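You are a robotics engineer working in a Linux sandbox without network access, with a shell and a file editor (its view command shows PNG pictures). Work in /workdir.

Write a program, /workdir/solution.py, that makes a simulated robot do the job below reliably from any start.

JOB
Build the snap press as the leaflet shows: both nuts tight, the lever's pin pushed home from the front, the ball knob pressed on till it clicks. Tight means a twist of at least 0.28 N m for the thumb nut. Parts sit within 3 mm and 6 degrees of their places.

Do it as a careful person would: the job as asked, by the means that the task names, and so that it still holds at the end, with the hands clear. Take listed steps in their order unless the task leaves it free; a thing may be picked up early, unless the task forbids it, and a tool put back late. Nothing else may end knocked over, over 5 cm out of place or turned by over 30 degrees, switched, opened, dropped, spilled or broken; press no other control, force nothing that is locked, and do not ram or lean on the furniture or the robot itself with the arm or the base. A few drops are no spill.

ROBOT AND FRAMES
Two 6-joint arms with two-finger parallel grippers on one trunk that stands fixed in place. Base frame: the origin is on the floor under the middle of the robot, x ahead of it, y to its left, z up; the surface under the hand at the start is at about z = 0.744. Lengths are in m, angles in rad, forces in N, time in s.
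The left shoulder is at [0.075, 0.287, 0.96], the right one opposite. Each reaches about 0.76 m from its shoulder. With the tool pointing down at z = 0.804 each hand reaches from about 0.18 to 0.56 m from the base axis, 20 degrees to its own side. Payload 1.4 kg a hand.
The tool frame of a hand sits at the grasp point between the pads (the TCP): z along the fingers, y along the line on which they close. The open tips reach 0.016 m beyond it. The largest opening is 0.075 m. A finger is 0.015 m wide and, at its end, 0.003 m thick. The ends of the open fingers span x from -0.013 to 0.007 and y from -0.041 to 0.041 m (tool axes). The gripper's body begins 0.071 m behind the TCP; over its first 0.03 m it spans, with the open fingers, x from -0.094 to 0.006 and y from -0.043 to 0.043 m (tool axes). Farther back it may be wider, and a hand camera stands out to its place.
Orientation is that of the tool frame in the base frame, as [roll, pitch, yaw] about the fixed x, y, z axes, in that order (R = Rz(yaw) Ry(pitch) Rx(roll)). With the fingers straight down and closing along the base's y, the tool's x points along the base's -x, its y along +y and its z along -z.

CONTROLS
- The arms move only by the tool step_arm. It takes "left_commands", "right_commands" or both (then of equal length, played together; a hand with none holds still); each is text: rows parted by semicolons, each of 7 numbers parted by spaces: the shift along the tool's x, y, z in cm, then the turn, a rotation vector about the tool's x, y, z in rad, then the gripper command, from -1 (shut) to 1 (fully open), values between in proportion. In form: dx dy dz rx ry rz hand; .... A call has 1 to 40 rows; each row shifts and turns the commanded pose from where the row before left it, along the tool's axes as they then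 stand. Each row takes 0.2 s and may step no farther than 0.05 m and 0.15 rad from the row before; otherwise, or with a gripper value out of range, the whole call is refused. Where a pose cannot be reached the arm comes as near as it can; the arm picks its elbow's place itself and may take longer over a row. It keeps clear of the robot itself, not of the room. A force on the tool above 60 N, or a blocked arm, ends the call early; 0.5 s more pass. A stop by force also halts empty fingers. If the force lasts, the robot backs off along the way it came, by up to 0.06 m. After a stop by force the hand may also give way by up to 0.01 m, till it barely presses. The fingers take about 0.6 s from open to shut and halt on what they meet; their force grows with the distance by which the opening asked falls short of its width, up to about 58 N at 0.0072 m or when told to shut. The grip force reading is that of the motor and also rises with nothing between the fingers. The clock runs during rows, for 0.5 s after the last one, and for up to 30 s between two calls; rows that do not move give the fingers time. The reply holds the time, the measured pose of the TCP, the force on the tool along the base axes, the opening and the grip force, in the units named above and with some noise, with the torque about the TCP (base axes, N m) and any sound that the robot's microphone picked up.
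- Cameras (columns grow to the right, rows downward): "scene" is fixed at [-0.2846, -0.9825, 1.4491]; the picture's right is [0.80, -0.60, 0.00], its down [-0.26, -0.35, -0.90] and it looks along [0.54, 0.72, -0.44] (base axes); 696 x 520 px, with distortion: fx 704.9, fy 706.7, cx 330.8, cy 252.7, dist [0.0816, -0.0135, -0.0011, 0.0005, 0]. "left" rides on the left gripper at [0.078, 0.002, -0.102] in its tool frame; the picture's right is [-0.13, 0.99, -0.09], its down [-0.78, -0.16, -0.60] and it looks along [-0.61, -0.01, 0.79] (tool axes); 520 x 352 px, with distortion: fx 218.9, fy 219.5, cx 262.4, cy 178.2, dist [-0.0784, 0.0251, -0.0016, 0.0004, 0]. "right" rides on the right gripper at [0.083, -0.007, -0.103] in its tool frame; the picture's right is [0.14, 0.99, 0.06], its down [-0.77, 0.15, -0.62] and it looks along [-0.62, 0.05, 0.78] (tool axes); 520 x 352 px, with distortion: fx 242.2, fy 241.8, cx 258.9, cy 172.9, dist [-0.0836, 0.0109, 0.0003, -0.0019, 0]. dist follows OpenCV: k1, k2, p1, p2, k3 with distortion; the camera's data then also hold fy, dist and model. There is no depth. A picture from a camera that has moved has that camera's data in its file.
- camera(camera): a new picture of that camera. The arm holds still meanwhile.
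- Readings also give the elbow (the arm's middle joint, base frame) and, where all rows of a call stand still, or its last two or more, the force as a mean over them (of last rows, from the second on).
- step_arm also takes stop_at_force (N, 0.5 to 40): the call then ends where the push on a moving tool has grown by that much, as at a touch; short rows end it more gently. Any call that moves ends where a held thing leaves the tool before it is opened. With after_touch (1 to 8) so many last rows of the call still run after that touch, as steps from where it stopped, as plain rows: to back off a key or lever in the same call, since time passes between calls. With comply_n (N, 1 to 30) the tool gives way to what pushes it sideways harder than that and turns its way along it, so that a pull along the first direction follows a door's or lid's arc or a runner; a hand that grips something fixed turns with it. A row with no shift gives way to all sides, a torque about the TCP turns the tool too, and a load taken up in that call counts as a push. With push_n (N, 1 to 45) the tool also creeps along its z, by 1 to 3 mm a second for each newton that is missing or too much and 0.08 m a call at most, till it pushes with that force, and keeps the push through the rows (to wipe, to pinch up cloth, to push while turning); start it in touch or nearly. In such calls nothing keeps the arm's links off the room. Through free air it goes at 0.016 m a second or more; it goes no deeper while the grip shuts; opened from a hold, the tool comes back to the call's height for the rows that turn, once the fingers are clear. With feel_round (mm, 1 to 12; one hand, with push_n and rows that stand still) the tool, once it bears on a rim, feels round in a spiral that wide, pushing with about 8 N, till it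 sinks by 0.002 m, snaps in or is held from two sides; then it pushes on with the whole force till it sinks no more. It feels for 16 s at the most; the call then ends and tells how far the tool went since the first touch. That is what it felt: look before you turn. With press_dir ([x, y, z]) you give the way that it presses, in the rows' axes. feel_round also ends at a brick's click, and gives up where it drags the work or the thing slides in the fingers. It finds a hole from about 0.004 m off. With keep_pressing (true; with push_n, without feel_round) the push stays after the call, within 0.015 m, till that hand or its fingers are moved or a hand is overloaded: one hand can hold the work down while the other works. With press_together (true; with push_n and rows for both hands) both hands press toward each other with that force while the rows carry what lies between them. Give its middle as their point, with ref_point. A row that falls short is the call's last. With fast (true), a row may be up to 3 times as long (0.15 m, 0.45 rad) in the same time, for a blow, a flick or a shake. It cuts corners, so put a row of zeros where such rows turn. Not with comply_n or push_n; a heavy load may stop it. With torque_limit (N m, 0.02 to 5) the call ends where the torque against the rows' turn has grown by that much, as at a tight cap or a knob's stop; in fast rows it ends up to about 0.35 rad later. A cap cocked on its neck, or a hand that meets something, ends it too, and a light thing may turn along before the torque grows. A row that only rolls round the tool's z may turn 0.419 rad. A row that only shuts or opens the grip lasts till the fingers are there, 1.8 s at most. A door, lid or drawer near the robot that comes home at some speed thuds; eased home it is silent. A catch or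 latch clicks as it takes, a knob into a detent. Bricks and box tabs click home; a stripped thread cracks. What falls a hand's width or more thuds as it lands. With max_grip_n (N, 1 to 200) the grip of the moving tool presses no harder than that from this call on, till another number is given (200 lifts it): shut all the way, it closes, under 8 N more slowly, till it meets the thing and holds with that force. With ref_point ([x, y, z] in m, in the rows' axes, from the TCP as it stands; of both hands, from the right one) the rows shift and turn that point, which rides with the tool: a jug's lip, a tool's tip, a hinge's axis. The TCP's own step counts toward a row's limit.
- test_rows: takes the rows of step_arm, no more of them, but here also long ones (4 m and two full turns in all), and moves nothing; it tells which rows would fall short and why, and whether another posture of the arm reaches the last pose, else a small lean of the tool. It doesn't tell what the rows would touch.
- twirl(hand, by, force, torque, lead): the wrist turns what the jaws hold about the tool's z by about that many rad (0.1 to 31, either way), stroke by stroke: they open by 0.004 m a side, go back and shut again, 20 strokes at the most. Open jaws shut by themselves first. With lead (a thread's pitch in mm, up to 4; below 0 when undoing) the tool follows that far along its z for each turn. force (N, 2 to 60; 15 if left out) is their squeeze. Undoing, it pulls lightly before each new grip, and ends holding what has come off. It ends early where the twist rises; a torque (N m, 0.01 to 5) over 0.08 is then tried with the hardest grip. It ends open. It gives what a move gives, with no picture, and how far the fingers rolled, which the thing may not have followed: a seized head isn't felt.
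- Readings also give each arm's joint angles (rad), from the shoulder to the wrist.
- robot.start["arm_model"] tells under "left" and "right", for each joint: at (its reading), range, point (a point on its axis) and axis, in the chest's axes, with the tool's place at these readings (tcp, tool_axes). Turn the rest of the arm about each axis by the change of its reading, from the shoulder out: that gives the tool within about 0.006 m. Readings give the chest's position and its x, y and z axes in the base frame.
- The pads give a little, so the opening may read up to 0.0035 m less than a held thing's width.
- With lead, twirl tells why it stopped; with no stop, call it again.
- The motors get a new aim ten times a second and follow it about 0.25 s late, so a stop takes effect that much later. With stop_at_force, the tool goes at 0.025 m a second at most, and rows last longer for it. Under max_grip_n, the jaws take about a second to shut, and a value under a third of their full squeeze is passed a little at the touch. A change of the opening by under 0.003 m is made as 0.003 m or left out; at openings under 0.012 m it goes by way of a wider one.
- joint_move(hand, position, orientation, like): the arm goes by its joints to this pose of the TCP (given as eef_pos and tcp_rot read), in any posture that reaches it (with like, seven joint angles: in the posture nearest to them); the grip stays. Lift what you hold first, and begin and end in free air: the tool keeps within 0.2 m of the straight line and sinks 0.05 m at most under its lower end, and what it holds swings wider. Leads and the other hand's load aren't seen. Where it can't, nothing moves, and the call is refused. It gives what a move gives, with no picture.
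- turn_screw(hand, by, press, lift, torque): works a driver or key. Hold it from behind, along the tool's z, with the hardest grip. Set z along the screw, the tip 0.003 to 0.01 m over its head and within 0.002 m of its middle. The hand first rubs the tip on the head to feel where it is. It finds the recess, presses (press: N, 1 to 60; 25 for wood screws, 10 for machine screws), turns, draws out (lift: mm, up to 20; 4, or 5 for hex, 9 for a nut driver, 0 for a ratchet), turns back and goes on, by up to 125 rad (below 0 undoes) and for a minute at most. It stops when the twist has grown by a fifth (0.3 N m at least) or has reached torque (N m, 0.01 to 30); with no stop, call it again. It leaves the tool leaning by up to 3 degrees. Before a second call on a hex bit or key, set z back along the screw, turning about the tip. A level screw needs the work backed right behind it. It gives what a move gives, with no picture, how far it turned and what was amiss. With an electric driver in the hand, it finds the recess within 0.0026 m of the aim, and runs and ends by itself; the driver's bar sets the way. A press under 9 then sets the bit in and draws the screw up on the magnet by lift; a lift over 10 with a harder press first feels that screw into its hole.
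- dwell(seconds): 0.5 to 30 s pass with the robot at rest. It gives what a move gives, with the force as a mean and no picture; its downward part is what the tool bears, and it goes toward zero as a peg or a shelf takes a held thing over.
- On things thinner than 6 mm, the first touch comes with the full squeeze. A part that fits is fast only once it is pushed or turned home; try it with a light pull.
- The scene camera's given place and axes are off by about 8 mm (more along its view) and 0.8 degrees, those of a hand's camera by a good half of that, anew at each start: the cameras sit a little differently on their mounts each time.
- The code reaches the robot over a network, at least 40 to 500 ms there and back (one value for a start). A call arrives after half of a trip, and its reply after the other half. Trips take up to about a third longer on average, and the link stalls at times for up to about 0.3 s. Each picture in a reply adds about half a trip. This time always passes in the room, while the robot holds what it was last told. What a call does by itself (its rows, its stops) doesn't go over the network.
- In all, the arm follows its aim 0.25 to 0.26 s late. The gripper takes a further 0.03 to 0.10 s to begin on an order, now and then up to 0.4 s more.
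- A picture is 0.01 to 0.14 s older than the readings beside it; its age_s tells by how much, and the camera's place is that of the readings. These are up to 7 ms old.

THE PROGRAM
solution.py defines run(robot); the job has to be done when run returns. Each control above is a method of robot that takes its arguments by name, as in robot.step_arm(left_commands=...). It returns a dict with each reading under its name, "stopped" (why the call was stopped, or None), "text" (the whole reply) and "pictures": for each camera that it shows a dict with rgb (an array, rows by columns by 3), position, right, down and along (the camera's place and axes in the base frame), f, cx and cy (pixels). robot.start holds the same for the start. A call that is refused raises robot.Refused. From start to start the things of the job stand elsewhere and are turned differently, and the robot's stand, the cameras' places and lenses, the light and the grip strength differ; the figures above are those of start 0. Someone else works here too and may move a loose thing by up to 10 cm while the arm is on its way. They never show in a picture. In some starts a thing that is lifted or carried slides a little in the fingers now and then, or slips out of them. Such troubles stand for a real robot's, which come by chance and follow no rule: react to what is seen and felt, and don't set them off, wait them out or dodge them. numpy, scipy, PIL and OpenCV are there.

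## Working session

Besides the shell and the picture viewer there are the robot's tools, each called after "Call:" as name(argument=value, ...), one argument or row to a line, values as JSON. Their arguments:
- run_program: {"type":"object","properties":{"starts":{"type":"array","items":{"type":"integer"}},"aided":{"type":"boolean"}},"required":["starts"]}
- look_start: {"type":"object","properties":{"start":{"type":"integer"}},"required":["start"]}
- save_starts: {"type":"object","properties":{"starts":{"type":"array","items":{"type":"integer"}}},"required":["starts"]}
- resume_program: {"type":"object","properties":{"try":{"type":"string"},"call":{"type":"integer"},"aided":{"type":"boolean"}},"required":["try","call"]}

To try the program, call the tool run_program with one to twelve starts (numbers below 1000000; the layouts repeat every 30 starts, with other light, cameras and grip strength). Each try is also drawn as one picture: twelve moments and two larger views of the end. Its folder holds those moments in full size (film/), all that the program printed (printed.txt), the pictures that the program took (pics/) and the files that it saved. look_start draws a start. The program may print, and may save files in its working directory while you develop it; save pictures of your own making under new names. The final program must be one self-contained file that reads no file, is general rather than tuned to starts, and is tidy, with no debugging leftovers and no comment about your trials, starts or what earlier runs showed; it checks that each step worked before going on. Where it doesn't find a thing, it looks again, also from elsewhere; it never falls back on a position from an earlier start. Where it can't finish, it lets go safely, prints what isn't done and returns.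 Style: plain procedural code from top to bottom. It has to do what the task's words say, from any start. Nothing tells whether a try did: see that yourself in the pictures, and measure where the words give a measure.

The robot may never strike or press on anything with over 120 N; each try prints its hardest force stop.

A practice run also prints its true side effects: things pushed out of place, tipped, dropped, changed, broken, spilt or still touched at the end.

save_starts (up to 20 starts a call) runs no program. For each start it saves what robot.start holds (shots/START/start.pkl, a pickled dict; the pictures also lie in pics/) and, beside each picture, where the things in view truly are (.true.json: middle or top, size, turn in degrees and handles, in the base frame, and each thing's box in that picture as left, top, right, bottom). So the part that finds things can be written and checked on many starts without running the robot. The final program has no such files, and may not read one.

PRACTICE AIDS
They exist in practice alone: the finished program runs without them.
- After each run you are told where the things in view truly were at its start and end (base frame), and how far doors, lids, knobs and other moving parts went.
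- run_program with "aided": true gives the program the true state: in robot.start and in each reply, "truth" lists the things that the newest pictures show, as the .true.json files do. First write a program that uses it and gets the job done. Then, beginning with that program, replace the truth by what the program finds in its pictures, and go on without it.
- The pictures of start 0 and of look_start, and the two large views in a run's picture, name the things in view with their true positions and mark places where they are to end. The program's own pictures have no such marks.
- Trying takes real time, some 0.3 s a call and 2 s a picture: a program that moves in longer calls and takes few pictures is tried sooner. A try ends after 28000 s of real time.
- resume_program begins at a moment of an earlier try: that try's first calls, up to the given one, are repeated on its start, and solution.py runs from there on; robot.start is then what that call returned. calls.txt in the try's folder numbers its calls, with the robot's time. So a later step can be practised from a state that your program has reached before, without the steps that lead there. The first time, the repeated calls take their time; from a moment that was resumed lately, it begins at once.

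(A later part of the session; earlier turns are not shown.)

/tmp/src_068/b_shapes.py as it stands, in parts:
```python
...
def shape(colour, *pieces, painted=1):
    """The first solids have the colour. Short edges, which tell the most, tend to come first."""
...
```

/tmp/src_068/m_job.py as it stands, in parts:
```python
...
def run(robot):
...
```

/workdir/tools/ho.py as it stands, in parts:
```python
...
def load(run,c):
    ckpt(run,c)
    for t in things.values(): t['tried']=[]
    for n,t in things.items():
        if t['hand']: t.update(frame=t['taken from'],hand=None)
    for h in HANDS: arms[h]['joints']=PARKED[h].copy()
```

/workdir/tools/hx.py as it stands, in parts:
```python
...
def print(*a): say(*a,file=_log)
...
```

Call:
run_program(
  starts=[193,194,195,196,197,198,199,200,201,202,203,204],
)

```text
start 193: the program ran to its end; ended at 2023 s after 1157 calls; force stops 0; side effects: none; picture: runs/068_start193/film.png
truly, at the start (base frame, m): die table middle [0.675, 0.375, 0.749], turned -108.0 degrees; edge fence middle [0.682, -0.312, 0.755], turned 104.0 degrees; lower die middle [0.497, -0.109, 0.776], turned -121.0 degrees; return spring middle [0.401, -0.155, 0.79], turned -90.0 degrees; return spring middle [0.4, -0.265, 0.79], turned -90.0 degrees; guide bar middle [0.339, 0.322, 0.766], turned 89.0 degrees; ram middle [0.51, -0.222, 0.795], turned -66.0 degrees; press head middle [0.586, 0.413, 0.778], turned 128.0 degrees; press lever middle [0.415, 0.337, 0.768], turned -91.0 degrees; pivot pin middle [0.503, -0.165, 0.771], turned -68.0 degrees; thumb nut middle [0.4, -0.21, 0.772], turned -33.0 degrees; thumb nut middle [0.399, -0.32, 0.772], turned 164.0 degrees; ball knob middle [0.324, -0.152,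 0.757], turned -98.0 degrees; peg board middle [0.4, -0.237, 0.756], turned -90.0 degrees; pin rack middle [0.503, -0.165, 0.759], turned -83.0 degrees; tension disc middle [0.38, -0.426, 0.769], turned -141.0 degrees
truly, at the end (base frame, m): die table middle [0.463, 0.083, 0.766], turned 87.0 degrees; edge fence middle [0.502, 0.081, 0.773], turned -93.0 degrees; lower die middle [0.464, 0.083, 0.772], turned -114.0 degrees; return spring middle [0.468, 0.152, 0.784], turned -65.0 degrees; return spring middle [0.459, 0.015, 0.784], turned 136.0 degrees; guide bar middle [0.463, 0.083, 0.814], turned -93.0 degrees; ram middle [0.464, 0.082, 0.838], turned -38.0 degrees; press head middle [0.464, 0.083, 0.872], turned -93.0 degrees; press lever middle [0.468, 0.132, 0.888], turned 76.0 degrees; pivot pin middle [0.457, 0.06, 0.89], turned -94.0 degrees; thumb nut middle [0.468, 0.152, 0.864], turned 0.0 degrees; thumb nut middle [0.46, 0.015, 0.864], turned -131.0 degrees; ball knob middle [0.474, 0.209, 0.885], turned -6.0 degrees; tension disc middle [0.38, -0.426, 0.769], turned -141.0 degrees; cone spring middle [0.334, -0.464, 0.776], turned -141.0 degrees; parts board middle [0.428, 0.32, 0.751], turned -91.0 degrees
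Trying again: the pin does not go in
The press is built.

start 194: the program ran to its end; ended at 1532 s after 853 calls; force stops 0; side effects: none; picture: runs/068_start194/film.png
truly, at the start (base frame, m): die table middle [0.602, 0.356, 0.747], turned 54.0 degrees; edge fence middle [0.581, -0.231, 0.753], turned 169.0 degrees; lower die middle [0.446, -0.085, 0.774], turned -128.0 degrees; return spring middle [0.356, -0.09, 0.787], turned -88.0 degrees; return spring middle [0.359, -0.198, 0.787], turned -88.0 degrees; guide bar middle [0.299, 0.4, 0.765], turned 72.0 degrees; ram middle [0.441, -0.197, 0.792], turned 59.0 degrees; press head middle [0.483, 0.446, 0.784], turned 136.0 degrees; press lever middle [0.379, 0.397, 0.766], turned -95.0 degrees; pivot pin middle [0.443, -0.141, 0.768], turned 176.0 degrees; thumb nut middle [0.357, -0.144, 0.769], turned 91.0 degrees; thumb nut middle [0.36, -0.252, 0.769], turned 56.0 degrees; ball knob middle [0.274, -0.124, 0.755], turned 147.0 degrees; cone spring middle [0.351, -0.429, 0.771], turned -109.0 degrees; tension disc middle [0.369, -0.378, 0.765], turned -109.0 degrees; tension nut middle [0.406, -0.448, 0.769], turned -109.0 degrees
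truly, at the end (base frame, m): die table middle [0.398, 0.083, 0.764], turned -91.0 degrees; edge fence middle [0.436, 0.082, 0.77], turned -91.0 degrees; lower die middle [0.398, 0.083, 0.77], turned -100.0 degrees; return spring middle [0.397, 0.015, 0.782], turned -85.0 degrees; return spring middle [0.4, 0.151, 0.782], turned -56.0 degrees; guide bar middle [0.398, 0.083, 0.812], turned -91.0 degrees; ram middle [0.398, 0.083, 0.835], turned 77.0 degrees; press head middle [0.398, 0.082, 0.869], turned -91.0 degrees; press lever middle [0.398, 0.131, 0.884], turned 90.0 degrees; pivot pin middle [0.391, 0.06, 0.887], turned -92.0 degrees; thumb nut middle [0.399, 0.151, 0.86], turned 42.0 degrees; thumb nut middle [0.397, 0.015, 0.86], turned 106.0 degrees; ball knob middle [0.399, 0.208, 0.881], turned 10.0 degrees; tension disc middle [0.369, -0.378, 0.765], turned -109.0 degrees; cone spring middle [0.351, -0.429, 0.771], turned -109.0 degrees; felt washer middle [0.423, -0.397, 0.765], turned -109.0 degrees
Trying again: the spring 2 slipped out
The press is built.

start 195: the program ran to its end; ended at 1541 s after 821 calls; force stops 0; side effects: none; picture: runs/068_start195/film.png
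truly, at the start (base frame, m): die table middle [0.501, 0.25, 0.749], turned 2.0 degrees; edge fence middle [0.667, -0.208, 0.756], turned -164.0 degrees; lower die middle [0.511, -0.106, 0.777], turned -175.0 degrees; return spring middle [0.408, -0.04, 0.791], turned -85.0 degrees; return spring middle [0.418, -0.151, 0.791], turned -85.0 degrees; guide bar middle [0.33, 0.402, 0.765], turned 92.0 degrees; ram middle [0.5, -0.221, 0.796], turned 141.0 degrees; press head middle [0.401, 0.241, 0.783], turned -168.0 degrees; press lever middle [0.413, 0.46, 0.768], turned -73.0 degrees; pivot pin middle [0.506, -0.163, 0.772], turned 27.0 degrees; thumb nut middle [0.413, -0.095, 0.773], turned -151.0 degrees; thumb nut middle [0.422, -0.206, 0.773], turned -84.0 degrees; ball knob middle [0.34, -0.07, 0.758], turned 161.0 degrees; peg board middle [0.415, -0.123, 0.757], turned -85.0 degrees; pin rack middle [0.506, -0.163, 0.76], turned -95.0 degrees; felt washer middle [0.435, -0.333, 0.771], turned -42.0 degrees
truly, at the end (base frame, m): die table middle [0.448, 0.119, 0.767], turned -89.0 degrees; edge fence middle [0.488, 0.12, 0.774], turned -89.0 degrees; lower die middle [0.449, 0.12, 0.773], turned -165.0 degrees; return spring middle [0.45, 0.05, 0.785], turned -69.0 degrees; return spring middle [0.448, 0.189, 0.785], turned -39.0 degrees; guide bar middle [0.449, 0.12, 0.816], turned -89.0 degrees; ram middle [0.449, 0.119, 0.84], turned 173.0 degrees; press head middle [0.449, 0.119, 0.875], turned -89.0 degrees; press lever middle [0.448, 0.169, 0.891], turned 92.0 degrees; pivot pin middle [0.444, 0.095, 0.893], turned -89.0 degrees; thumb nut middle [0.448, 0.189, 0.866], turned 122.0 degrees; thumb nut middle [0.45, 0.05, 0.866], turned 179.0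 degrees; ball knob middle [0.447, 0.247, 0.888], turned 12.0 degrees; tension disc middle [0.392, -0.381, 0.771], turned -42.0 degrees; felt washer middle [0.435, -0.333, 0.771], turned -42.0 degrees; cone spring middle [0.437, -0.421, 0.777], turned -42.0 degrees
The press is built.

start 196: the program ran to its end; ended at 1551 s after 789 calls; force stops 0; side effects: none; picture: runs/068_start196/film.png
truly, at the start (base frame, m): die table middle [0.665, 0.318, 0.752], turned -22.0 degrees; edge fence middle [0.49, -0.409, 0.758], turned 74.0 degrees; lower die middle [0.497, -0.179, 0.779], turned -158.0 degrees; return spring middle [0.425, -0.152, 0.793], turned -100.0 degrees; return spring middle [0.407, -0.26, 0.793], turned -100.0 degrees; guide bar middle [0.356, 0.258, 0.768], turned 93.0 degrees; ram middle [0.504, -0.292, 0.797], turned -127.0 degrees; press head middle [0.473, 0.397, 0.782], turned -101.0 degrees; press lever middle [0.41, 0.278, 0.771], turned 86.0 degrees; pivot pin middle [0.501, -0.236, 0.774], turned -54.0 degrees; thumb nut middle [0.416, -0.206, 0.775], turned -41.0 degrees; thumb nut middle [0.397, -0.313, 0.775], turned 111.0 degrees; ball knob middle [0.34, -0.132, 0.76], turned -83.0 degrees; cone spring middle [0.375, -0.535, 0.775], turned -114.0 degrees; tension disc middle [0.396, -0.487, 0.769], turned -114.0 degrees; tension nut middle [0.426, -0.558, 0.773], turned -114.0 degrees
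truly, at the end (base frame, m): die table middle [0.449, -0.004, 0.769], turned 87.0 degrees; edge fence middle [0.488, -0.006, 0.776], turned 87.0 degrees; lower die middle [0.45, -0.004, 0.775], turned -160.0 degrees; return spring middle [0.446, -0.072, 0.787], turned 84.0 degrees; return spring middle [0.453, 0.064, 0.787], turned -65.0 degrees; guide bar middle [0.449, -0.004, 0.817], turned 87.0 degrees; ram middle [0.449, -0.004, 0.84], turned -86.0 degrees; press head middle [0.449, -0.004, 0.875], turned -93.0 degrees; press lever middle [0.452, 0.045, 0.89], turned 93.0 degrees; pivot pin middle [0.442, -0.027, 0.893], turned -93.0 degrees; thumb nut middle [0.453, 0.064, 0.866], turned 74.0 degrees; thumb nut middle [0.446, -0.072, 0.866], turned -84.0 degrees; ball knob middle [0.456, 0.122, 0.887], turned -6.0 degrees; parts board middle [0.407, 0.267, 0.753], turned -89.0 degrees; tension disc middle [0.396, -0.487, 0.769], turned -114.0 degrees; peg board middle [0.411, -0.233, 0.759], turned -99.0 degrees
The press is built.

start 197: the program ran to its end; ended at 1911 s after 928 calls; force stops 0; side effects: none; picture: runs/068_start197/film.png
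truly, at the start (base frame, m): die table middle [0.741, 0.347, 0.746], turned 19.0 degrees; edge fence middle [0.584, -0.309, 0.752], turned 19.0 degrees; lower die middle [0.527, -0.13, 0.773], turned -91.0 degrees; return spring middle [0.445, -0.109, 0.787], turned -105.0 degrees; return spring middle [0.418, -0.215, 0.787], turned -105.0 degrees; guide bar middle [0.362, 0.323, 0.763], turned 91.0 degrees; ram middle [0.498, -0.239, 0.792], turned 64.0 degrees; press head middle [0.506, 0.195, 0.768], turned 175.0 degrees; press lever middle [0.453, 0.361, 0.766], turned 111.0 degrees; pivot pin middle [0.512, -0.185, 0.768], turned -55.0 degrees; thumb nut middle [0.432, -0.162, 0.769], turned 35.0 degrees; thumb nut middle [0.404, -0.267, 0.769], turned 146.0 degrees; ball knob middle [0.341, -0.221, 0.754], turned -60.0 degrees; cone spring middle [0.354, -0.494, 0.772], turned -119.0 degrees; tension disc middle [0.382, -0.444, 0.766], turned -119.0 degrees; tension nut middle [0.407, -0.524, 0.77], turned -119.0 degrees
truly, at the end (base frame, m): die table middle [0.481, 0.032, 0.764], turned -94.0 degrees; lower die middle [0.481, 0.032, 0.769], turned -104.0 degrees; return spring middle [0.477, -0.036, 0.781], turned 32.0 degrees; return spring middle [0.487, 0.1, 0.781], turned -68.0 degrees; guide bar middle [0.482, 0.032, 0.811], turned -95.0 degrees; ram middle [0.482, 0.032, 0.835], turned 91.0 degrees; press head middle [0.481, 0.031, 0.869], turned -94.0 degrees; press lever middle [0.485, 0.08, 0.884], turned 90.0 degrees; pivot pin middle [0.474, 0.008, 0.887], turned 86.0 degrees; thumb nut middle [0.487, 0.1, 0.86], turned -178.0 degrees; thumb nut middle [0.476, -0.036, 0.86], turned -22.0 degrees; ball knob middle [0.491, 0.156, 0.881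], turned -24.0 degrees; tension disc middle [0.382, -0.444, 0.766], turned -119.0 degrees; cone spring middle [0.354, -0.494, 0.772], turned -119.0 degrees; felt washer middle [0.435, -0.474, 0.766], turned -119.0 degrees; peg board middle [0.394, -0.484, 0.754], turned -119.0 degrees
Trying again: the fence slipped out
The press is built.

start 198: the program ran to its end; ended at 1614 s after 931 calls; force stops 0; side effects: none; picture: runs/068_start198/film.png
truly, at the start (base frame, m): die table middle [0.723, 0.219, 0.737], turned -164.0 degrees; edge fence middle [0.581, -0.517, 0.744], turned -26.0 degrees; lower die middle [0.457, -0.281, 0.765], turned 63.0 degrees; return spring middle [0.382, -0.245, 0.778], turned -98.0 degrees; return spring middle [0.367, -0.354, 0.778], turned -98.0 degrees; guide bar middle [0.365, 0.259, 0.755], turned 85.0 degrees; ram middle [0.505, -0.384, 0.783], turned -143.0 degrees; press head middle [0.56, 0.281, 0.769], turned -159.0 degrees; press lever middle [0.444, 0.229, 0.758], turned 81.0 degrees; pivot pin middle [0.481, -0.333, 0.759], turned 75.0 degrees; thumb nut middle [0.375, -0.299, 0.76], turned 166.0 degrees; thumb nut middle [0.359, -0.408, 0.76], turned 53.0 degrees; ball knob middle [0.313, -0.264, 0.745], turned 172.0 degrees; peg board middle [0.371, -0.326, 0.745], turned -98.0 degrees; pin rack middle [0.481, -0.333, 0.748], turned -65.0 degrees; parts board middle [0.438, 0.216, 0.74], turned -110.0 degrees
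truly, at the end (base frame, m): die table middle [0.447, -0.063, 0.755], turned 85.0 degrees; edge fence middle [0.485, -0.066, 0.761], turned 85.0 degrees; lower die middle [0.447, -0.063, 0.761], turned 60.0 degrees; return spring middle [0.454, 0.005, 0.772], turned 36.0 degrees; return spring middle [0.442, -0.131, 0.772], turned -98.0 degrees; guide bar middle [0.448, -0.063, 0.803], turned -95.0 degrees; ram middle [0.447, -0.063, 0.826], turned -107.0 degrees; press head middle [0.447, -0.062, 0.86], turned -96.0 degrees; press lever middle [0.452, -0.013, 0.876], turned 85.0 degrees; pivot pin middle [0.44, -0.085, 0.879], turned 84.0 degrees; thumb nut middle [0.453, 0.005, 0.852], turned 144.0 degrees; thumb nut middle [0.441, -0.131, 0.852], turned -129.0 degrees; ball knob middle [0.46, 0.064, 0.872], turned -3.0 degrees; peg board middle [0.371, -0.326, 0.745], turned -98.0 degrees; parts board middle [0.438, 0.216, 0.74], turned -110.0 degrees; pin rack middle [0.481, -0.332, 0.748], turned -65.0 degrees
The press is built.

start 199: the program ran to its end; ended at 1557 s after 954 calls; force stops 0; side effects: none; picture: runs/068_start199/film.png
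truly, at the start (base frame, m): die table middle [0.548, 0.378, 0.744], turned 134.0 degrees; edge fence middle [0.571, -0.246, 0.751], turned 23.0 degrees; lower die middle [0.444, -0.184, 0.771], turned -29.0 degrees; return spring middle [0.369, -0.136, 0.784], turned -92.0 degrees; return spring middle [0.365, -0.243, 0.784], turned -92.0 degrees; guide bar middle [0.27, 0.263, 0.762], turned 80.0 degrees; ram middle [0.464, -0.292, 0.789], turned 166.0 degrees; press head middle [0.513, 0.403, 0.779], turned -72.0 degrees; press lever middle [0.34, 0.3, 0.765], turned -92.0 degrees; pivot pin middle [0.454, -0.238, 0.766], turned 40.0 degrees; thumb nut middle [0.367, -0.189, 0.767], turned -147.0 degrees; thumb nut middle [0.363, -0.296, 0.767], turned 72.0 degrees; ball knob middle [0.286, -0.218, 0.752], turned -109.0 degrees; peg board middle [0.366, -0.216, 0.751], turned -92.0 degrees; pin rack middle [0.454, -0.238, 0.755], turned -79.0 degrees; tension disc middle [0.355, -0.46, 0.764], turned -106.0 degrees
truly, at the end (base frame, m): die table middle [0.385, 0.044, 0.761], turned -89.0 degrees; edge fence middle [0.422, 0.045, 0.768], turned 92.0 degrees; lower die middle [0.385, 0.044, 0.767], turned -30.0 degrees; return spring middle [0.386, -0.023, 0.779], turned -125.0 degrees; return spring middle [0.383, 0.11, 0.779], turned -24.0 degrees; guide bar middle [0.385, 0.044, 0.808], turned 92.0 degrees; ram middle [0.385, 0.044, 0.831], turned -146.0 degrees; press head middle [0.385, 0.044, 0.864], turned -89.0 degrees; press lever middle [0.385, 0.092, 0.879], turned 91.0 degrees; pivot pin middle [0.381, 0.021, 0.882], turned 91.0 degrees; thumb nut middle [0.383, 0.111, 0.856], turned -178.0 degrees; thumb nut middle [0.386, -0.022, 0.856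], turned 73.0 degrees; ball knob middle [0.384, 0.167, 0.877], turned 0.0 degrees; parts board middle [0.339, 0.267, 0.747], turned -92.0 degrees; tension disc middle [0.355, -0.46, 0.764], turned -106.0 degrees; peg board middle [0.366, -0.216, 0.751], turned -92.0 degrees
Trying again: the die table slipped out
The press is built.

start 200: the program ran to its end; ended at 1645 s after 848 calls; force stops 0; side effects: none; picture: runs/068_start200/film.png
truly, at the start (base frame, m): die table middle [0.61, 0.469, 0.751], turned -66.0 degrees; edge fence middle [0.638, -0.217, 0.757], turned 143.0 degrees; lower die middle [0.444, -0.095, 0.778], turned -164.0 degrees; return spring middle [0.336, -0.063, 0.791], turned -75.0 degrees; return spring middle [0.365, -0.167, 0.791], turned -75.0 degrees; guide bar middle [0.294, 0.325, 0.767], turned 79.0 degrees; ram middle [0.484, -0.199, 0.796], turned -177.0 degrees; press head middle [0.457, 0.458, 0.776], turned -143.0 degrees; press lever middle [0.364, 0.37, 0.77], turned -91.0 degrees; pivot pin middle [0.464, -0.147, 0.772], turned 138.0 degrees; thumb nut middle [0.351, -0.115, 0.773], turned 118.0 degrees; thumb nut middle [0.379, -0.219, 0.773], turned -11.0 degrees; ball knob middle [0.407, 0.009, 0.759], turned -67.0 degrees; cone spring middle [0.353, -0.374, 0.777], turned -79.0 degrees; tension disc middle [0.343, -0.317, 0.771], turned -79.0 degrees; tension nut middle [0.415, -0.363, 0.775], turned -79.0 degrees
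truly, at the end (base frame, m): die table middle [0.393, 0.143, 0.768], turned -87.0 degrees; edge fence middle [0.431, 0.145, 0.774], turned -88.0 degrees; return spring middle [0.396, 0.077, 0.785], turned 135.0 degrees; return spring middle [0.39, 0.21, 0.785], turned -81.0 degrees; guide bar middle [0.393, 0.143, 0.815], turned -88.0 degrees; ram middle [0.393, 0.143, 0.838], turned -128.0 degrees; press head middle [0.394, 0.143, 0.872], turned -88.0 degrees; press lever middle [0.392, 0.192, 0.887], turned 92.0 degrees; pivot pin middle [0.389, 0.12, 0.89], turned -88.0 degrees; thumb nut middle [0.391, 0.211, 0.864], turned -64.0 degrees; ball knob middle [0.389, 0.267, 0.884], turned 5.0 degrees; cone spring middle [0.353, -0.374, 0.777], turned -79.0 degrees; tension disc middle [0.343, -0.317, 0.771], turned -79.0 degrees; tension nut middle [0.415, -0.363, 0.775], turned -79.0 degrees; felt washer middle [0.404, -0.306, 0.771], turned -79.0 degrees; peg board middle [0.379, -0.34, 0.759], turned -79.0 degrees
Trying again: the die table is not where it was
The press is built.

start 201: the program ran to its end; ended at 1881 s after 874 calls; force stops 0; side effects: none; picture: runs/068_start201/film.png
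truly, at the start (base frame, m): die table middle [0.58, 0.331, 0.738], turned 31.0 degrees; edge fence middle [0.615, -0.331, 0.745], turned -136.0 degrees; lower die middle [0.451, -0.264, 0.766], turned 5.0 degrees; return spring middle [0.373, -0.158, 0.779], turned -92.0 degrees; return spring middle [0.37, -0.267, 0.779], turned -92.0 degrees; guide bar middle [0.343, 0.257, 0.755], turned 115.0 degrees; ram middle [0.478, -0.373, 0.784], turned -7.0 degrees; press head middle [0.465, 0.349, 0.777], turned -70.0 degrees; press lever middle [0.415, 0.303, 0.755], turned 104.0 degrees; pivot pin middle [0.465, -0.318, 0.76], turned 175.0 degrees; thumb nut middle [0.371, -0.213, 0.761], turned 74.0 degrees; thumb nut middle [0.368, -0.321, 0.761], turned 104.0 degrees; ball knob middle [0.302, -0.316, 0.747], turned 87.0 degrees; peg board middle [0.37, -0.24, 0.746], turned -92.0 degrees; pin rack middle [0.465, -0.318, 0.749], turned -76.0 degrees; parts board middle [0.409, 0.292, 0.74], turned -76.0 degrees
truly, at the end (base frame, m): die table middle [0.431, -0.011, 0.756], turned 89.0 degrees; lower die middle [0.432, -0.011, 0.762], turned 21.0 degrees; return spring middle [0.433, 0.058, 0.773], turned 142.0 degrees; return spring middle [0.429, -0.078, 0.773], turned 173.0 degrees; guide bar middle [0.431, -0.01, 0.803], turned 89.0 degrees; ram middle [0.432, -0.011, 0.827], turned 49.0 degrees; press head middle [0.431, -0.011, 0.861], turned -92.0 degrees; press lever middle [0.432, 0.038, 0.876], turned 90.0 degrees; pivot pin middle [0.424, -0.034, 0.879], turned 88.0 degrees; thumb nut middle [0.433, 0.057, 0.852], turned -143.0 degrees; thumb nut middle [0.43, -0.078, 0.852], turned -94.0 degrees; ball knob middle [0.435, 0.114, 0.873], turned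 176.0 degrees; parts board middle [0.409, 0.292, 0.74], turned -76.0 degrees; peg board middle [0.37, -0.24, 0.746], turned -92.0 degrees; pin rack middle [0.465, -0.318, 0.749], turned -76.0 degrees; tension disc middle [0.411, -0.541, 0.756], turned -116.0 degrees
Trying again: the die table is not where it was
The press is built.

start 202: the program ran to its end; ended at 1451 s after 851 calls; force stops 0; side effects: none; picture: runs/068_start202/film.png
truly, at the start (base frame, m): die table middle [0.621, 0.354, 0.744], turned 4.0 degrees; edge fence middle [0.588, -0.363, 0.75], turned -89.0 degrees; lower die middle [0.505, -0.295, 0.77], turned -111.0 degrees; return spring middle [0.398, -0.252, 0.783], turned -110.0 degrees; return spring middle [0.362, -0.35, 0.783], turned -110.0 degrees; guide bar middle [0.337, 0.283, 0.762], turned -95.0 degrees; ram middle [0.479, -0.398, 0.787], turned 62.0 degrees; press head middle [0.422, 0.054, 0.781], turned -51.0 degrees; press lever middle [0.405, 0.3, 0.764], turned -82.0 degrees; pivot pin middle [0.492, -0.347, 0.765], turned 58.0 degrees; thumb nut middle [0.38, -0.301, 0.766], turned 173.0 degrees; thumb nut middle [0.345, -0.398, 0.766], turned 21.0 degrees; ball knob middle [0.258, -0.304, 0.752], turned -67.0 degrees; peg board middle [0.371, -0.325, 0.751], turned -110.0 degrees; parts board middle [0.413, 0.28, 0.747], turned -82.0 degrees; pin rack middle [0.492, -0.347, 0.754], turned -104.0 degrees
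truly, at the end (base frame, m): die table middle [0.412, -0.033, 0.761], turned -90.0 degrees; edge fence middle [0.448, -0.034, 0.767], turned 90.0 degrees; lower die middle [0.413, -0.033, 0.766], turned -96.0 degrees; return spring middle [0.412, -0.098, 0.777], turned 149.0 degrees; return spring middle [0.413, 0.031, 0.777], turned 26.0 degrees; guide bar middle [0.412, -0.034, 0.806], turned 90.0 degrees; ram middle [0.413, -0.033, 0.828], turned 120.0 degrees; press head middle [0.413, -0.033, 0.86], turned -90.0 degrees; press lever middle [0.413, 0.014, 0.875], turned 88.0 degrees; pivot pin middle [0.407, -0.055, 0.878], turned 89.0 degrees; thumb nut middle [0.413, 0.032, 0.852], turned 112.0 degrees; thumb nut middle [0.412, -0.098, 0.852], turned -168.0 degrees; ball knob middle [0.414, 0.087, 0.872], turned -30.0 degrees; peg board middle [0.371, -0.326, 0.751], turned -110.0 degrees; parts board middle [0.413, 0.28, 0.747], turned -82.0 degrees; felt washer middle [0.406, -0.481, 0.763], turned -51.0 degrees
Trying again: the guide bar slipped out
The press is built.

start 203: the program ran to its end; ended at 1839 s after 945 calls; force stops 0; side effects: none; picture: runs/068_start203/film.png
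truly, at the start (base frame, m): die table middle [0.733, 0.295, 0.741], turned -89.0 degrees; edge fence middle [0.557, -0.437, 0.748], turned 6.0 degrees; lower die middle [0.536, -0.17, 0.769], turned -89.0 degrees; return spring middle [0.424, -0.184, 0.782], turned -94.0 degrees; return spring middle [0.418, -0.293, 0.782], turned -94.0 degrees; guide bar middle [0.399, 0.226, 0.757], turned 109.0 degrees; ram middle [0.525, -0.283, 0.787], turned -127.0 degrees; press head middle [0.582, 0.318, 0.763], turned 165.0 degrees; press lever middle [0.463, 0.226, 0.76], turned -101.0 degrees; pivot pin middle [0.531, -0.227, 0.763], turned 3.0 degrees; thumb nut middle [0.421, -0.239, 0.764], turned -9.0 degrees; thumb nut middle [0.414, -0.348, 0.764], turned 63.0 degrees; ball knob middle [0.354, -0.155, 0.749], turned -105.0 degrees; peg board middle [0.419, -0.266, 0.749], turned -94.0 degrees; pin rack middle [0.531, -0.227, 0.752], turned -96.0 degrees; parts board middle [0.466, 0.213, 0.743], turned -101.0 degrees
truly, at the end (base frame, m): die table middle [0.486, -0.009, 0.759], turned -93.0 degrees; edge fence middle [0.524, -0.012, 0.765], turned 87.0 degrees; lower die middle [0.486, -0.01, 0.765], turned -100.0 degrees; return spring middle [0.483, -0.077, 0.776], turned -63.0 degrees; return spring middle [0.49, 0.059, 0.776], turned -52.0 degrees; guide bar middle [0.487, -0.009, 0.807], turned 87.0 degrees; ram middle [0.486, -0.01, 0.83], turned -104.0 degrees; press head middle [0.487, -0.01, 0.864], turned -93.0 degrees; press lever middle [0.489, 0.039, 0.88], turned 87.0 degrees; pivot pin middle [0.48, -0.033, 0.882], turned 86.0 degrees; thumb nut middle [0.489, 0.058, 0.856], turned -19.0 degrees; thumb nut middle [0.483, -0.078, 0.856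], turned 105.0 degrees; ball knob middle [0.492, 0.115, 0.877], turned -4.0 degrees; peg board middle [0.419, -0.266, 0.749], turned -94.0 degrees; parts board middle [0.466, 0.213, 0.743], turned -101.0 degrees; tension disc middle [0.448, -0.54, 0.759], turned -106.0 degrees
The press is built.

start 204: the program ran to its end; ended at 1649 s after 991 calls; force stops 0; side effects: none; picture: runs/068_start204/film.png
truly, at the start (base frame, m): die table middle [0.678, 0.345, 0.749], turned 178.0 degrees; edge fence middle [0.662, -0.305, 0.755], turned -30.0 degrees; lower die middle [0.528, -0.189, 0.776], turned -139.0 degrees; return spring middle [0.442, -0.124, 0.79], turned -87.0 degrees; return spring middle [0.447, -0.234, 0.79], turned -87.0 degrees; guide bar middle [0.372, 0.262, 0.767], turned -52.0 degrees; ram middle [0.559, -0.299, 0.795], turned 99.0 degrees; press head middle [0.548, 0.389, 0.781], turned 177.0 degrees; press lever middle [0.438, 0.333, 0.769], turned -51.0 degrees; pivot pin middle [0.543, -0.244, 0.771], turned 58.0 degrees; thumb nut middle [0.445, -0.179, 0.772], turned -35.0 degrees; thumb nut middle [0.45, -0.289, 0.772], turned -164.0 degrees; ball knob middle [0.372, -0.1, 0.757], turned 17.0 degrees; cone spring middle [0.433, -0.469, 0.775], turned -100.0 degrees; tension disc middle [0.443, -0.412, 0.769], turned -100.0 degrees; tension nut middle [0.494, -0.48, 0.773], turned -100.0 degrees
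truly, at the end (base frame, m): die table middle [0.484, 0.063, 0.766], turned 91.0 degrees; edge fence middle [0.522, 0.064, 0.773], turned -89.0 degrees; lower die middle [0.484, 0.063, 0.772], turned -144.0 degrees; return spring middle [0.485, -0.006, 0.784], turned 116.0 degrees; return spring middle [0.483, 0.132, 0.784], turned -37.0 degrees; guide bar middle [0.484, 0.063, 0.814], turned -89.0 degrees; ram middle [0.485, 0.063, 0.838], turned 148.0 degrees; press head middle [0.484, 0.063, 0.872], turned -89.0 degrees; press lever middle [0.484, 0.113, 0.889], turned 95.0 degrees; pivot pin middle [0.479, 0.04, 0.891], turned -89.0 degrees; thumb nut middle [0.483, 0.132, 0.864], turned 95.0 degrees; thumb nut middle [0.486, -0.006, 0.864], turned -6.0 degrees; ball knob middle [0.482, 0.19, 0.886], turned -178.0 degrees; tension disc middle [0.443, -0.412, 0.769], turned -100.0 degrees; cone spring middle [0.433, -0.469, 0.775], turned -100.0 degrees; parts board middle [0.447, 0.323, 0.751], turned -50.0 degrees
The press is built.
```

```bash
cd /workdir; python - <<'E'
import numpy as np
# start: (head xyz, head yaw, lever, pin, nut a, nut b, knob, fence, lower die, die table, ram, guide)
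D={
193:([.464,.083,.872],-93,[.468,.132,.888],[.457,.060,.890],[.468,.152,.864],[.460,.015,.864],[.474,.209,.885],[.502,.081,.773],[.464,.083,.772],[.463,.083,.766],[.464,.082,.838],[.463,.083,.814]),
194:([.398,.082,.869],-91,[.398,.131,.884],[.391,.060,.887],[.399,.151,.860],[.397,.015,.860],[.399,.208,.881],[.436,.082,.770],[.398,.083,.770],[.398,.083,.764],[.398,.083,.835],[.398,.083,.812]),
195:([.449,.119,.875],-89,[.448,.169,.891],[.444,.095,.893],[.448,.189,.866],[.450,.050,.866],[.447,.247,.888],[.488,.120,.774],[.449,.120,.773],[.448,.119,.767],[.449,.119,.840],[.449,.120,.816]),
196:([.449,-.004,.875],-93,[.452,.045,.890],[.442,-.027,.893],[.453,.064,.866],[.446,-.072,.866],[.456,.122,.887],[.488,-.006,.776],[.450,-.004,.775],[.449,-.004,.769],[.449,-.004,.840],[.449,-.004,.817]),
197:([.481,.031,.869],-94,[.485,.080,.884],[.474,.008,.887],[.487,.100,.860],[.476,-.036,.860],[.491,.156,.881],None,[.481,.032,.769],[.481,.032,.764],[.482,.032,.835],[.482,.032,.811]),
198:([.447,-.062,.860],-95.5,[.452,-.013,.876],[.440,-.085,.879],[.453,.005,.852],[.441,-.131,.852],[.460,.064,.872],[.485,-.066,.761],[.447,-.063,.761],[.447,-.063,.755],[.447,-.063,.826],[.448,-.063,.803]),
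199:([.385,.044,.864],-89,[.385,.092,.879],[.381,.021,.882],[.383,.111,.856],[.386,-.022,.856],[.384,.167,.877],[.422,.045,.768],[.385,.044,.767],[.385,.044,.761],[.385,.044,.831],[.385,.044,.808]),
200:([.394,.143,.872],-88,[.392,.192,.887],[.389,.120,.890],[.391,.211,.864],None,[.389,.267,.884],[.431,.145,.774],None,[.393,.143,.768],[.393,.143,.838],[.393,.143,.815]),
201:([.431,-.011,.861],-92,[.432,.038,.876],[.424,-.034,.879],[.433,.057,.852],[.430,-.078,.852],[.435,.114,.873],None,[.432,-.011,.762],[.431,-.011,.756],[.432,-.011,.827],[.431,-.010,.803]),
202:([.413,-.033,.860],-90,[.413,.014,.875],[.407,-.055,.878],[.413,.032,.852],[.412,-.098,.852],[.414,.087,.872],[.448,-.034,.767],[.413,-.033,.766],[.412,-.033,.761],[.413,-.033,.828],[.412,-.034,.806]),
203:([.487,-.010,.864],-93,[.489,.039,.880],[.480,-.033,.882],[.489,.058,.856],[.483,-.078,.856],[.492,.115,.877],[.524,-.012,.765],[.486,-.010,.765],[.486,-.009,.759],[.486,-.010,.830],[.487,-.009,.807]),
204:([.484,.063,.872],-89,[.484,.113,.889],[.479,.040,.891],[.483,.132,.864],[.486,-.006,.864],[.482,.190,.886],[.522,.064,.773],[.484,.063,.772],[.484,.063,.766],[.485,.063,.838],[.484,.063,.814])}
names='lever pin nutL nutR knob fence die table ram guide'.split()
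print('   ',*['%-15s'%n for n in names])
for s,(h,yaw,*ps) in D.items():
    a=np.radians(yaw+90); R=np.array([[np.cos(a),np.sin(a),0],[-np.sin(a),np.cos(a),0],[0,0,1]])
    print(s,*['%-15s'%('-' if p is None else '%.0f,%.0f,%.0f'%tuple(R@(np.array(p)-h)*1000)) for p in ps])
E
ls runs/068_start197 | head; ls runs/068_start197/film
```

```text
    lever           pin             nutL            nutR            knob            fence           die             table           ram             guide          
193 1,49,16         -6,-23,18       0,69,-8         -0,-68,-8       3,126,13        38,-0,-99       0,0,-100        -1,-0,-106      0,-1,-34        -1,-0,-58      
194 -1,49,15        -7,-22,18       -0,69,-9        0,-67,-9        -1,126,12       38,1,-99        -0,1,-99        -0,1,-105       -0,1,-34        -0,1,-57       
195 -0,50,16        -5,-24,18       0,70,-9         -0,-69,-9       0,128,13        39,0,-101       0,1,-102        -1,0,-108       0,0,-35         0,1,-59        
196 0,49,15         -6,-23,18       0,68,-9         1,-68,-9        0,126,12        39,0,-99        1,0,-100        0,0,-106        0,0,-35         0,0,-58        
197 1,49,15         -5,-23,18       1,69,-9         -0,-67,-9       1,125,12        -               -0,1,-100       -0,1,-105       1,1,-34         1,1,-58        
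198 0,49,16         -5,-24,19       -0,67,-8        1,-69,-8        1,127,12        38,-0,-99       0,-1,-99        0,-1,-105       0,-1,-34        1,-1,-57       
199 1,48,15         -4,-23,18       -1,67,-8        -0,-66,-8       1,123,13        37,0,-96        0,0,-97         0,0,-103        0,0,-33         0,0,-56        
200 -0,49,15        -6,-23,18       -1,68,-8        -               -1,124,12       37,1,-98        -               -1,0,-104       -1,0,-34        -1,0,-57       
201 -1,49,15        -6,-23,18       -0,68,-9        1,-67,-9        -0,125,12       -               1,0,-99         0,0,-105        1,0,-34         -0,1,-58       
202 0,47,15         -6,-22,18       0,65,-8         -1,-65,-8       1,120,12        35,-1,-93       0,0,-94         -1,0,-99        0,0,-32         -1,-1,-54      
203 -1,49,16        -6,-23,18       -2,68,-8        -0,-68,-8       -2,125,13       37,-0,-99       -1,-0,-99       -1,1,-105       -1,-0,-34       -0,1,-57       
204 1,50,17         -5,-23,19       0,69,-8         1,-69,-8        0,127,14        38,0,-99        0,0,-100        0,0,-106        1,-0,-34        0,0,-58        
calls.txt
film
film.png
pics
printed.txt
solution.py
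00_0s.png
01_79s.png
02_117s.png
03_191s.png
04_299s.png
05_463s.png
06_636s.png
07_871s.png
08_1081s.png
09_1333s.png
10_1560s.png
11_1911s.png
```

View /workdir/runs/068_start197/film.png

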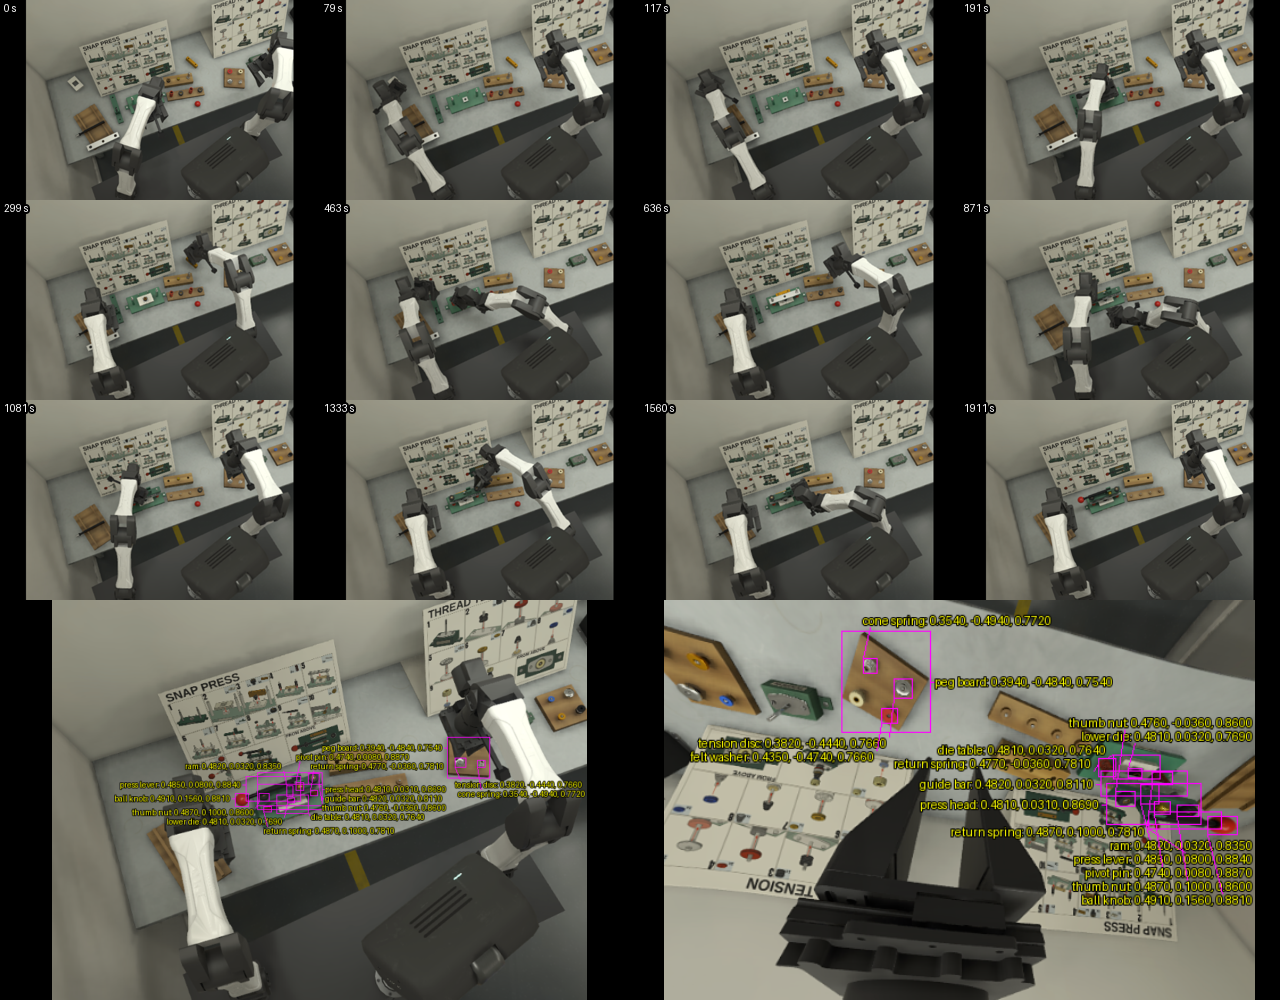

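```bash
cd /workdir; cmp solution.py solution_068.txt && cmp solution.py runs/068_start197/solution.py && echo same; ls runs/068_start197/pics | wc -l; ls runs/068_start197/pics | tail -4; cat runs/068_start197/pics/$(ls runs/068_start197/pics | grep json | tail -1) | head -c 700
```

```text
same
418
989_left.json
989_left.png
990_right.json
990_right.png
{"position": [0.376, 0.0395, 0.908], "right": [-0.7172, -0.1374, -0.6831], "down": [-0.6939, 0.2295, 0.6825], "along": [0.0629, 0.9635, -0.2599], "f": 189.4, "cx": 263.7, "cy": 173.2, "fy": 189.2, "dist": [-0.0775, 0.0278, -0.0, -0.0006, 0], "model": "radial", "age_s": 0.033}
```

```bash
cd /workdir; python - <<'E'
import glob,json,numpy as np,cv2
def crops(run,p,n=4,first=0.0,half=0.06,color=None):
    fs=sorted(glob.glob('runs/%s/pics/*.json'%run),key=lambda f:int(f.split('/')[-1].split('_')[0]))
    out=[]
    for i,f in enumerate(fs):
        if i<first*len(fs): continue
        c=json.load(open(f)); d=np.array(p)-c['position']; z=d@c['along']
        if z<0.05: continue
        u=c['cx']+c['f']*(d@c['right'])/z; v=c['cy']+c['f']*(d@c['down'])/z; r=c['f']*half/z
        im=cv2.imread(f[:-4]+'png'); H,W=im.shape[:2]
        if not(r*.6<u<W-r*.6 and r*.6<v<H-r*.6): continue
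        M=np.array([[150/r,0,150-u*150/r],[0,150/r,150-v*150/r]])
        t=cv2.warpAffine(im,M,(300,300),flags=cv2.INTER_CUBIC)
        h=cv2.cvtColor(t,cv2.COLOR_BGR2HSV)
        s=((h[...,0]>15)&(h[...,0]<32)&(h[...,1]>170)&(h[...,2]>50)).sum()*min(r,60) if color else r
        cv2.putText(t,run[4:]+' '+f.split('/')[-1][:-5],(2,14),0,.45,(0,255,255),1)
        out.append((s,i,t))
    parts=np.array_split(np.arange(len(out)),n)
    return np.hstack([max((out[k] for k in q),key=lambda x:x[0])[2] for q in parts])
cv2.imwrite('/tmp/chk.png',np.vstack([crops('068_start197',[.519,.029,.770],first=.3,color=1,half=.08),crops('068_start201',[.469,-.012,.762],first=.3,color=1,half=.08),crops('068_start200',[.393,.143,.776],first=.3,half=.04),crops('068_start200',[.396,.076,.864],first=.75,half=.04)]))
E
```

```text
(no output)
```

View /tmp/chk.png

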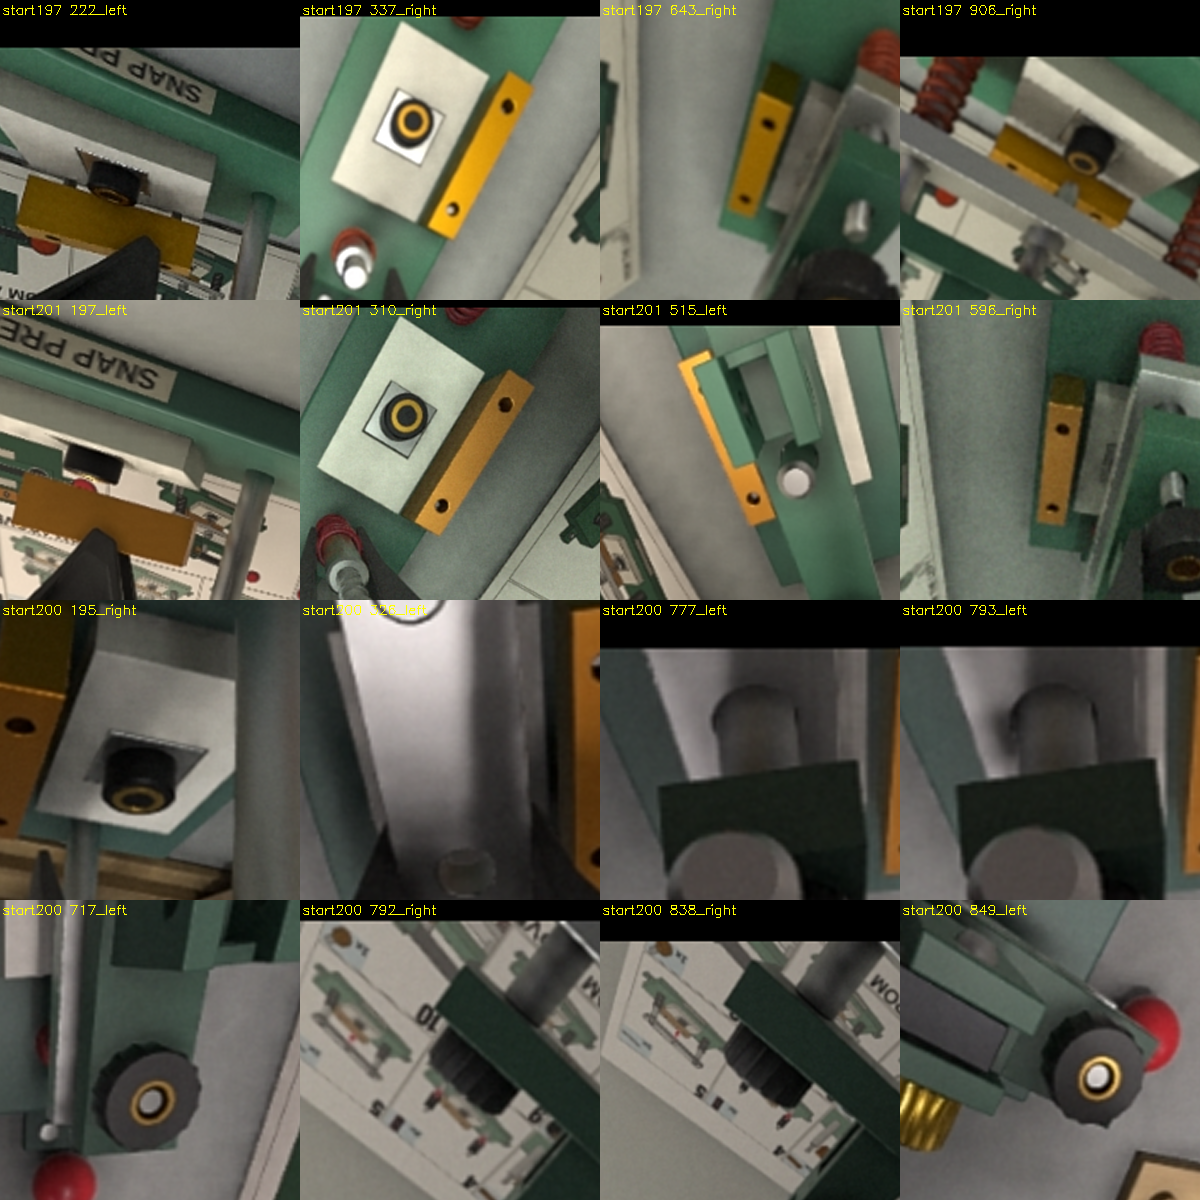

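```bash
cd /workdir; cmp solution.py runs/068_start204/solution.py && echo "same as run"; python tools/names.py solution.py; grep -n "print(\|open(\|^import\|^from\|truth" solution.py; cat src/l_nuts.py; sed -n 600,603p runs/068_start204/calls.txt | cut -c1-260
```

```text
same as run
undefined [] unused ['run', 'set_in']
7:import itertools
8:import re
10:import cv2
11:import numpy as np
12:from scipy.spatial import ConvexHull
13:from scipy.spatial.distance import cdist
14:from scipy.spatial.transform import Rotation
749:def in_the_open(points):
777:    return (0.15 + 0.85 * colour / colour_count) * (lines / line_count if blur else 1) * in_the_open(apply(frames, inside)).mean(1) ** 4
2345:            print('Trying again:', trouble)
2360:            print('The %s hand is not clear yet: %s' % (hand, trouble))
2372:        print('The press is built.')
2374:        print('Stopped:', trouble)
2375:        print('Not fitted:', ', '.join(name for name in SEATS if not things.get(name, {}).get('built')))
# ---------------------------------------------------------------- the nuts

TIGHT = 0.28
PITCH = 1.25
STEP = 7.5
STROKE = turn(EZ, -np.arange(0, 600, STEP))


def stroke_costs(name, hand, grasp, width):
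    return cost_of(name, hand, seat_of(name) @ STROKE @ grasp, np.full(len(STROKE), width + 3 * JAW_PLAY), 0.02 * EZ)


def widest_stroke(name):
    """The hand that turns a nut farthest at one go, and its tool poses in the seat's frame; after a miss they begin later."""
    strokes = []
    for hand, grasp, width in [(hand, *hold) for hand in HANDS for hold in zip(*grasps_of(name, hand)[:2])]:
        costs = stroke_costs(name, hand, grasp, width)
        for limit in (1.2, 5):
            for run in np.split(np.arange(len(STROKE)), np.flatnonzero(costs > limit)):
                if len(run) > 3:
                    strokes.append((len(run) / limit * (limit + 0.8 - costs[run[1:]].mean()) / limit, hand, STROKE[run[1:]] @ grasp))
    if not strokes:
        raise Trouble('no hand can turn the ' + name)
    _, hand, tools = max(strokes, key=lambda stroke: stroke[0])
    return hand, tools[len(things[name]['missed']) % 3 * len(tools) // 4:]


def start_thread(name, mouth):
    """Turns a nut on a little and tries it with a light pull."""
    for angle in (0, -15, -30):
        low = move_part(name, (mouth - 0.003) * EZ, angle * DEG * EZ, -2.5 * EZ)
    high = move_part(name, low + 0.004 * EZ, -30 * DEG * EZ, 3.5 * EZ)
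    return high[2] < low[2] + 0.0025 and length(high[:2]) < 0.006


def tighten(name):
    """Runs a nut down with a grip that slips on it once it is snug, then twists it tight with the full grip."""
    hand, tools = widest_stroke(name)
    arm, size, snug, firm = arms[hand], things[name]['size'] * MM, False, 0
    width, height = 28 * size, max(offset_of(name)[2], 0)
    print('tighten', name, hand, len(tools), round(np.arccos(-tools[0, 2, 2]) / DEG), round(height * 1000, 1))
    park(OTHER[hand])
    arm['opening'] = width + 3 * JAW_PLAY
    go(hand, joints_wanted(hand, backed_off(seat_of(name) @ shift(z=height) @ tools[0], 0.035)))
    if look(hand)['seen'].get(name, 1) < 0.2:
        things[name]['lost'] = True
        raise Trouble('the %s is not to be seen on its stud' % name)
    for _ in range(int(16 * 360 / STEP / (len(tools) - 1))):
        stroke = seat_of(name) @ shift(z=max(height + 0.001, -0.0005)) @ tools
        settle(hand, stroke[0])
        print('      at', ((inverse(stroke[0]) @ arm['tool'])[:3, 3] * 1000).round(1), (arm['bias'] * 1000).round())
        set_jaws(hand, 0 if snug else width - 0.003)
        if not -0.005 < arm['width'] - width < 0.002:
            things[name]['missed'].append(stroke[0])
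            break
        for part in np.array_split(stroke[1:], len(stroke) - 1 if snug else 1):
            kept_hold = follow(hand, joints_wanted(hand, part), np.zeros(6))
            height -= len(part) * STEP / 360 * PITCH * size
            twist, squeeze = arm['torque'][2], arm['squeeze']
            print('      stroke %.1f mm %.2f Nm' % (height * 1000, twist), arm['width'], arm['squeeze'], arm['force'])
            # Pads that grip poorly slip before the twist is twice what is asked for; then less will do, felt four times.
            firm += snug and twist > 1.5 * TIGHT
            if twist > 2 * TIGHT or firm == 4:
                break
        if snug and (twist > 2 * TIGHT or firm == 4):
            things[name]['fast'] = True
            break
        set_jaws(hand, width + 3 * JAW_PLAY)
        follow(hand, through(joints_wanted(hand, stroke[::-1]), STRIDE), np.zeros(6))
        snug = twist > 0.6 * TIGHT or height < -0.003 or not kept_hold or squeeze < 2
    withdraw(hand, width + 3 * JAW_PLAY)
    seen = find_in_seat(name, [look(hand, ['base', 'head'])], things[name]['fast'])
    # This view from above tells little of its height: a nut that seems high is sought from the sides.
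    things[name]['lost'] = not seen or offset_of(name)[2] > 0.0015


600 972.1 s step_arm
601 973.9 s step_arm
602 974.0 s camera
603 977.2 s step_arm
```

```bash
cd /workdir; for s in $(seq 193 204); do echo "$s: $(tr '\n' '|' < runs/068_start$s/printed.txt | cut -c1-200)"; done
```

```text
193: Trying again: the pin does not go in|The press is built.|
194: Trying again: the spring 2 slipped out|The press is built.|
195: The press is built.|
196: The press is built.|
197: Trying again: the fence slipped out|The press is built.|
198: The press is built.|
199: Trying again: the die table slipped out|The press is built.|
200: Trying again: the die table is not where it was|The press is built.|
201: Trying again: the die table is not where it was|The press is built.|
202: Trying again: the guide bar slipped out|The press is built.|
203: The press is built.|
204: The press is built.|
```

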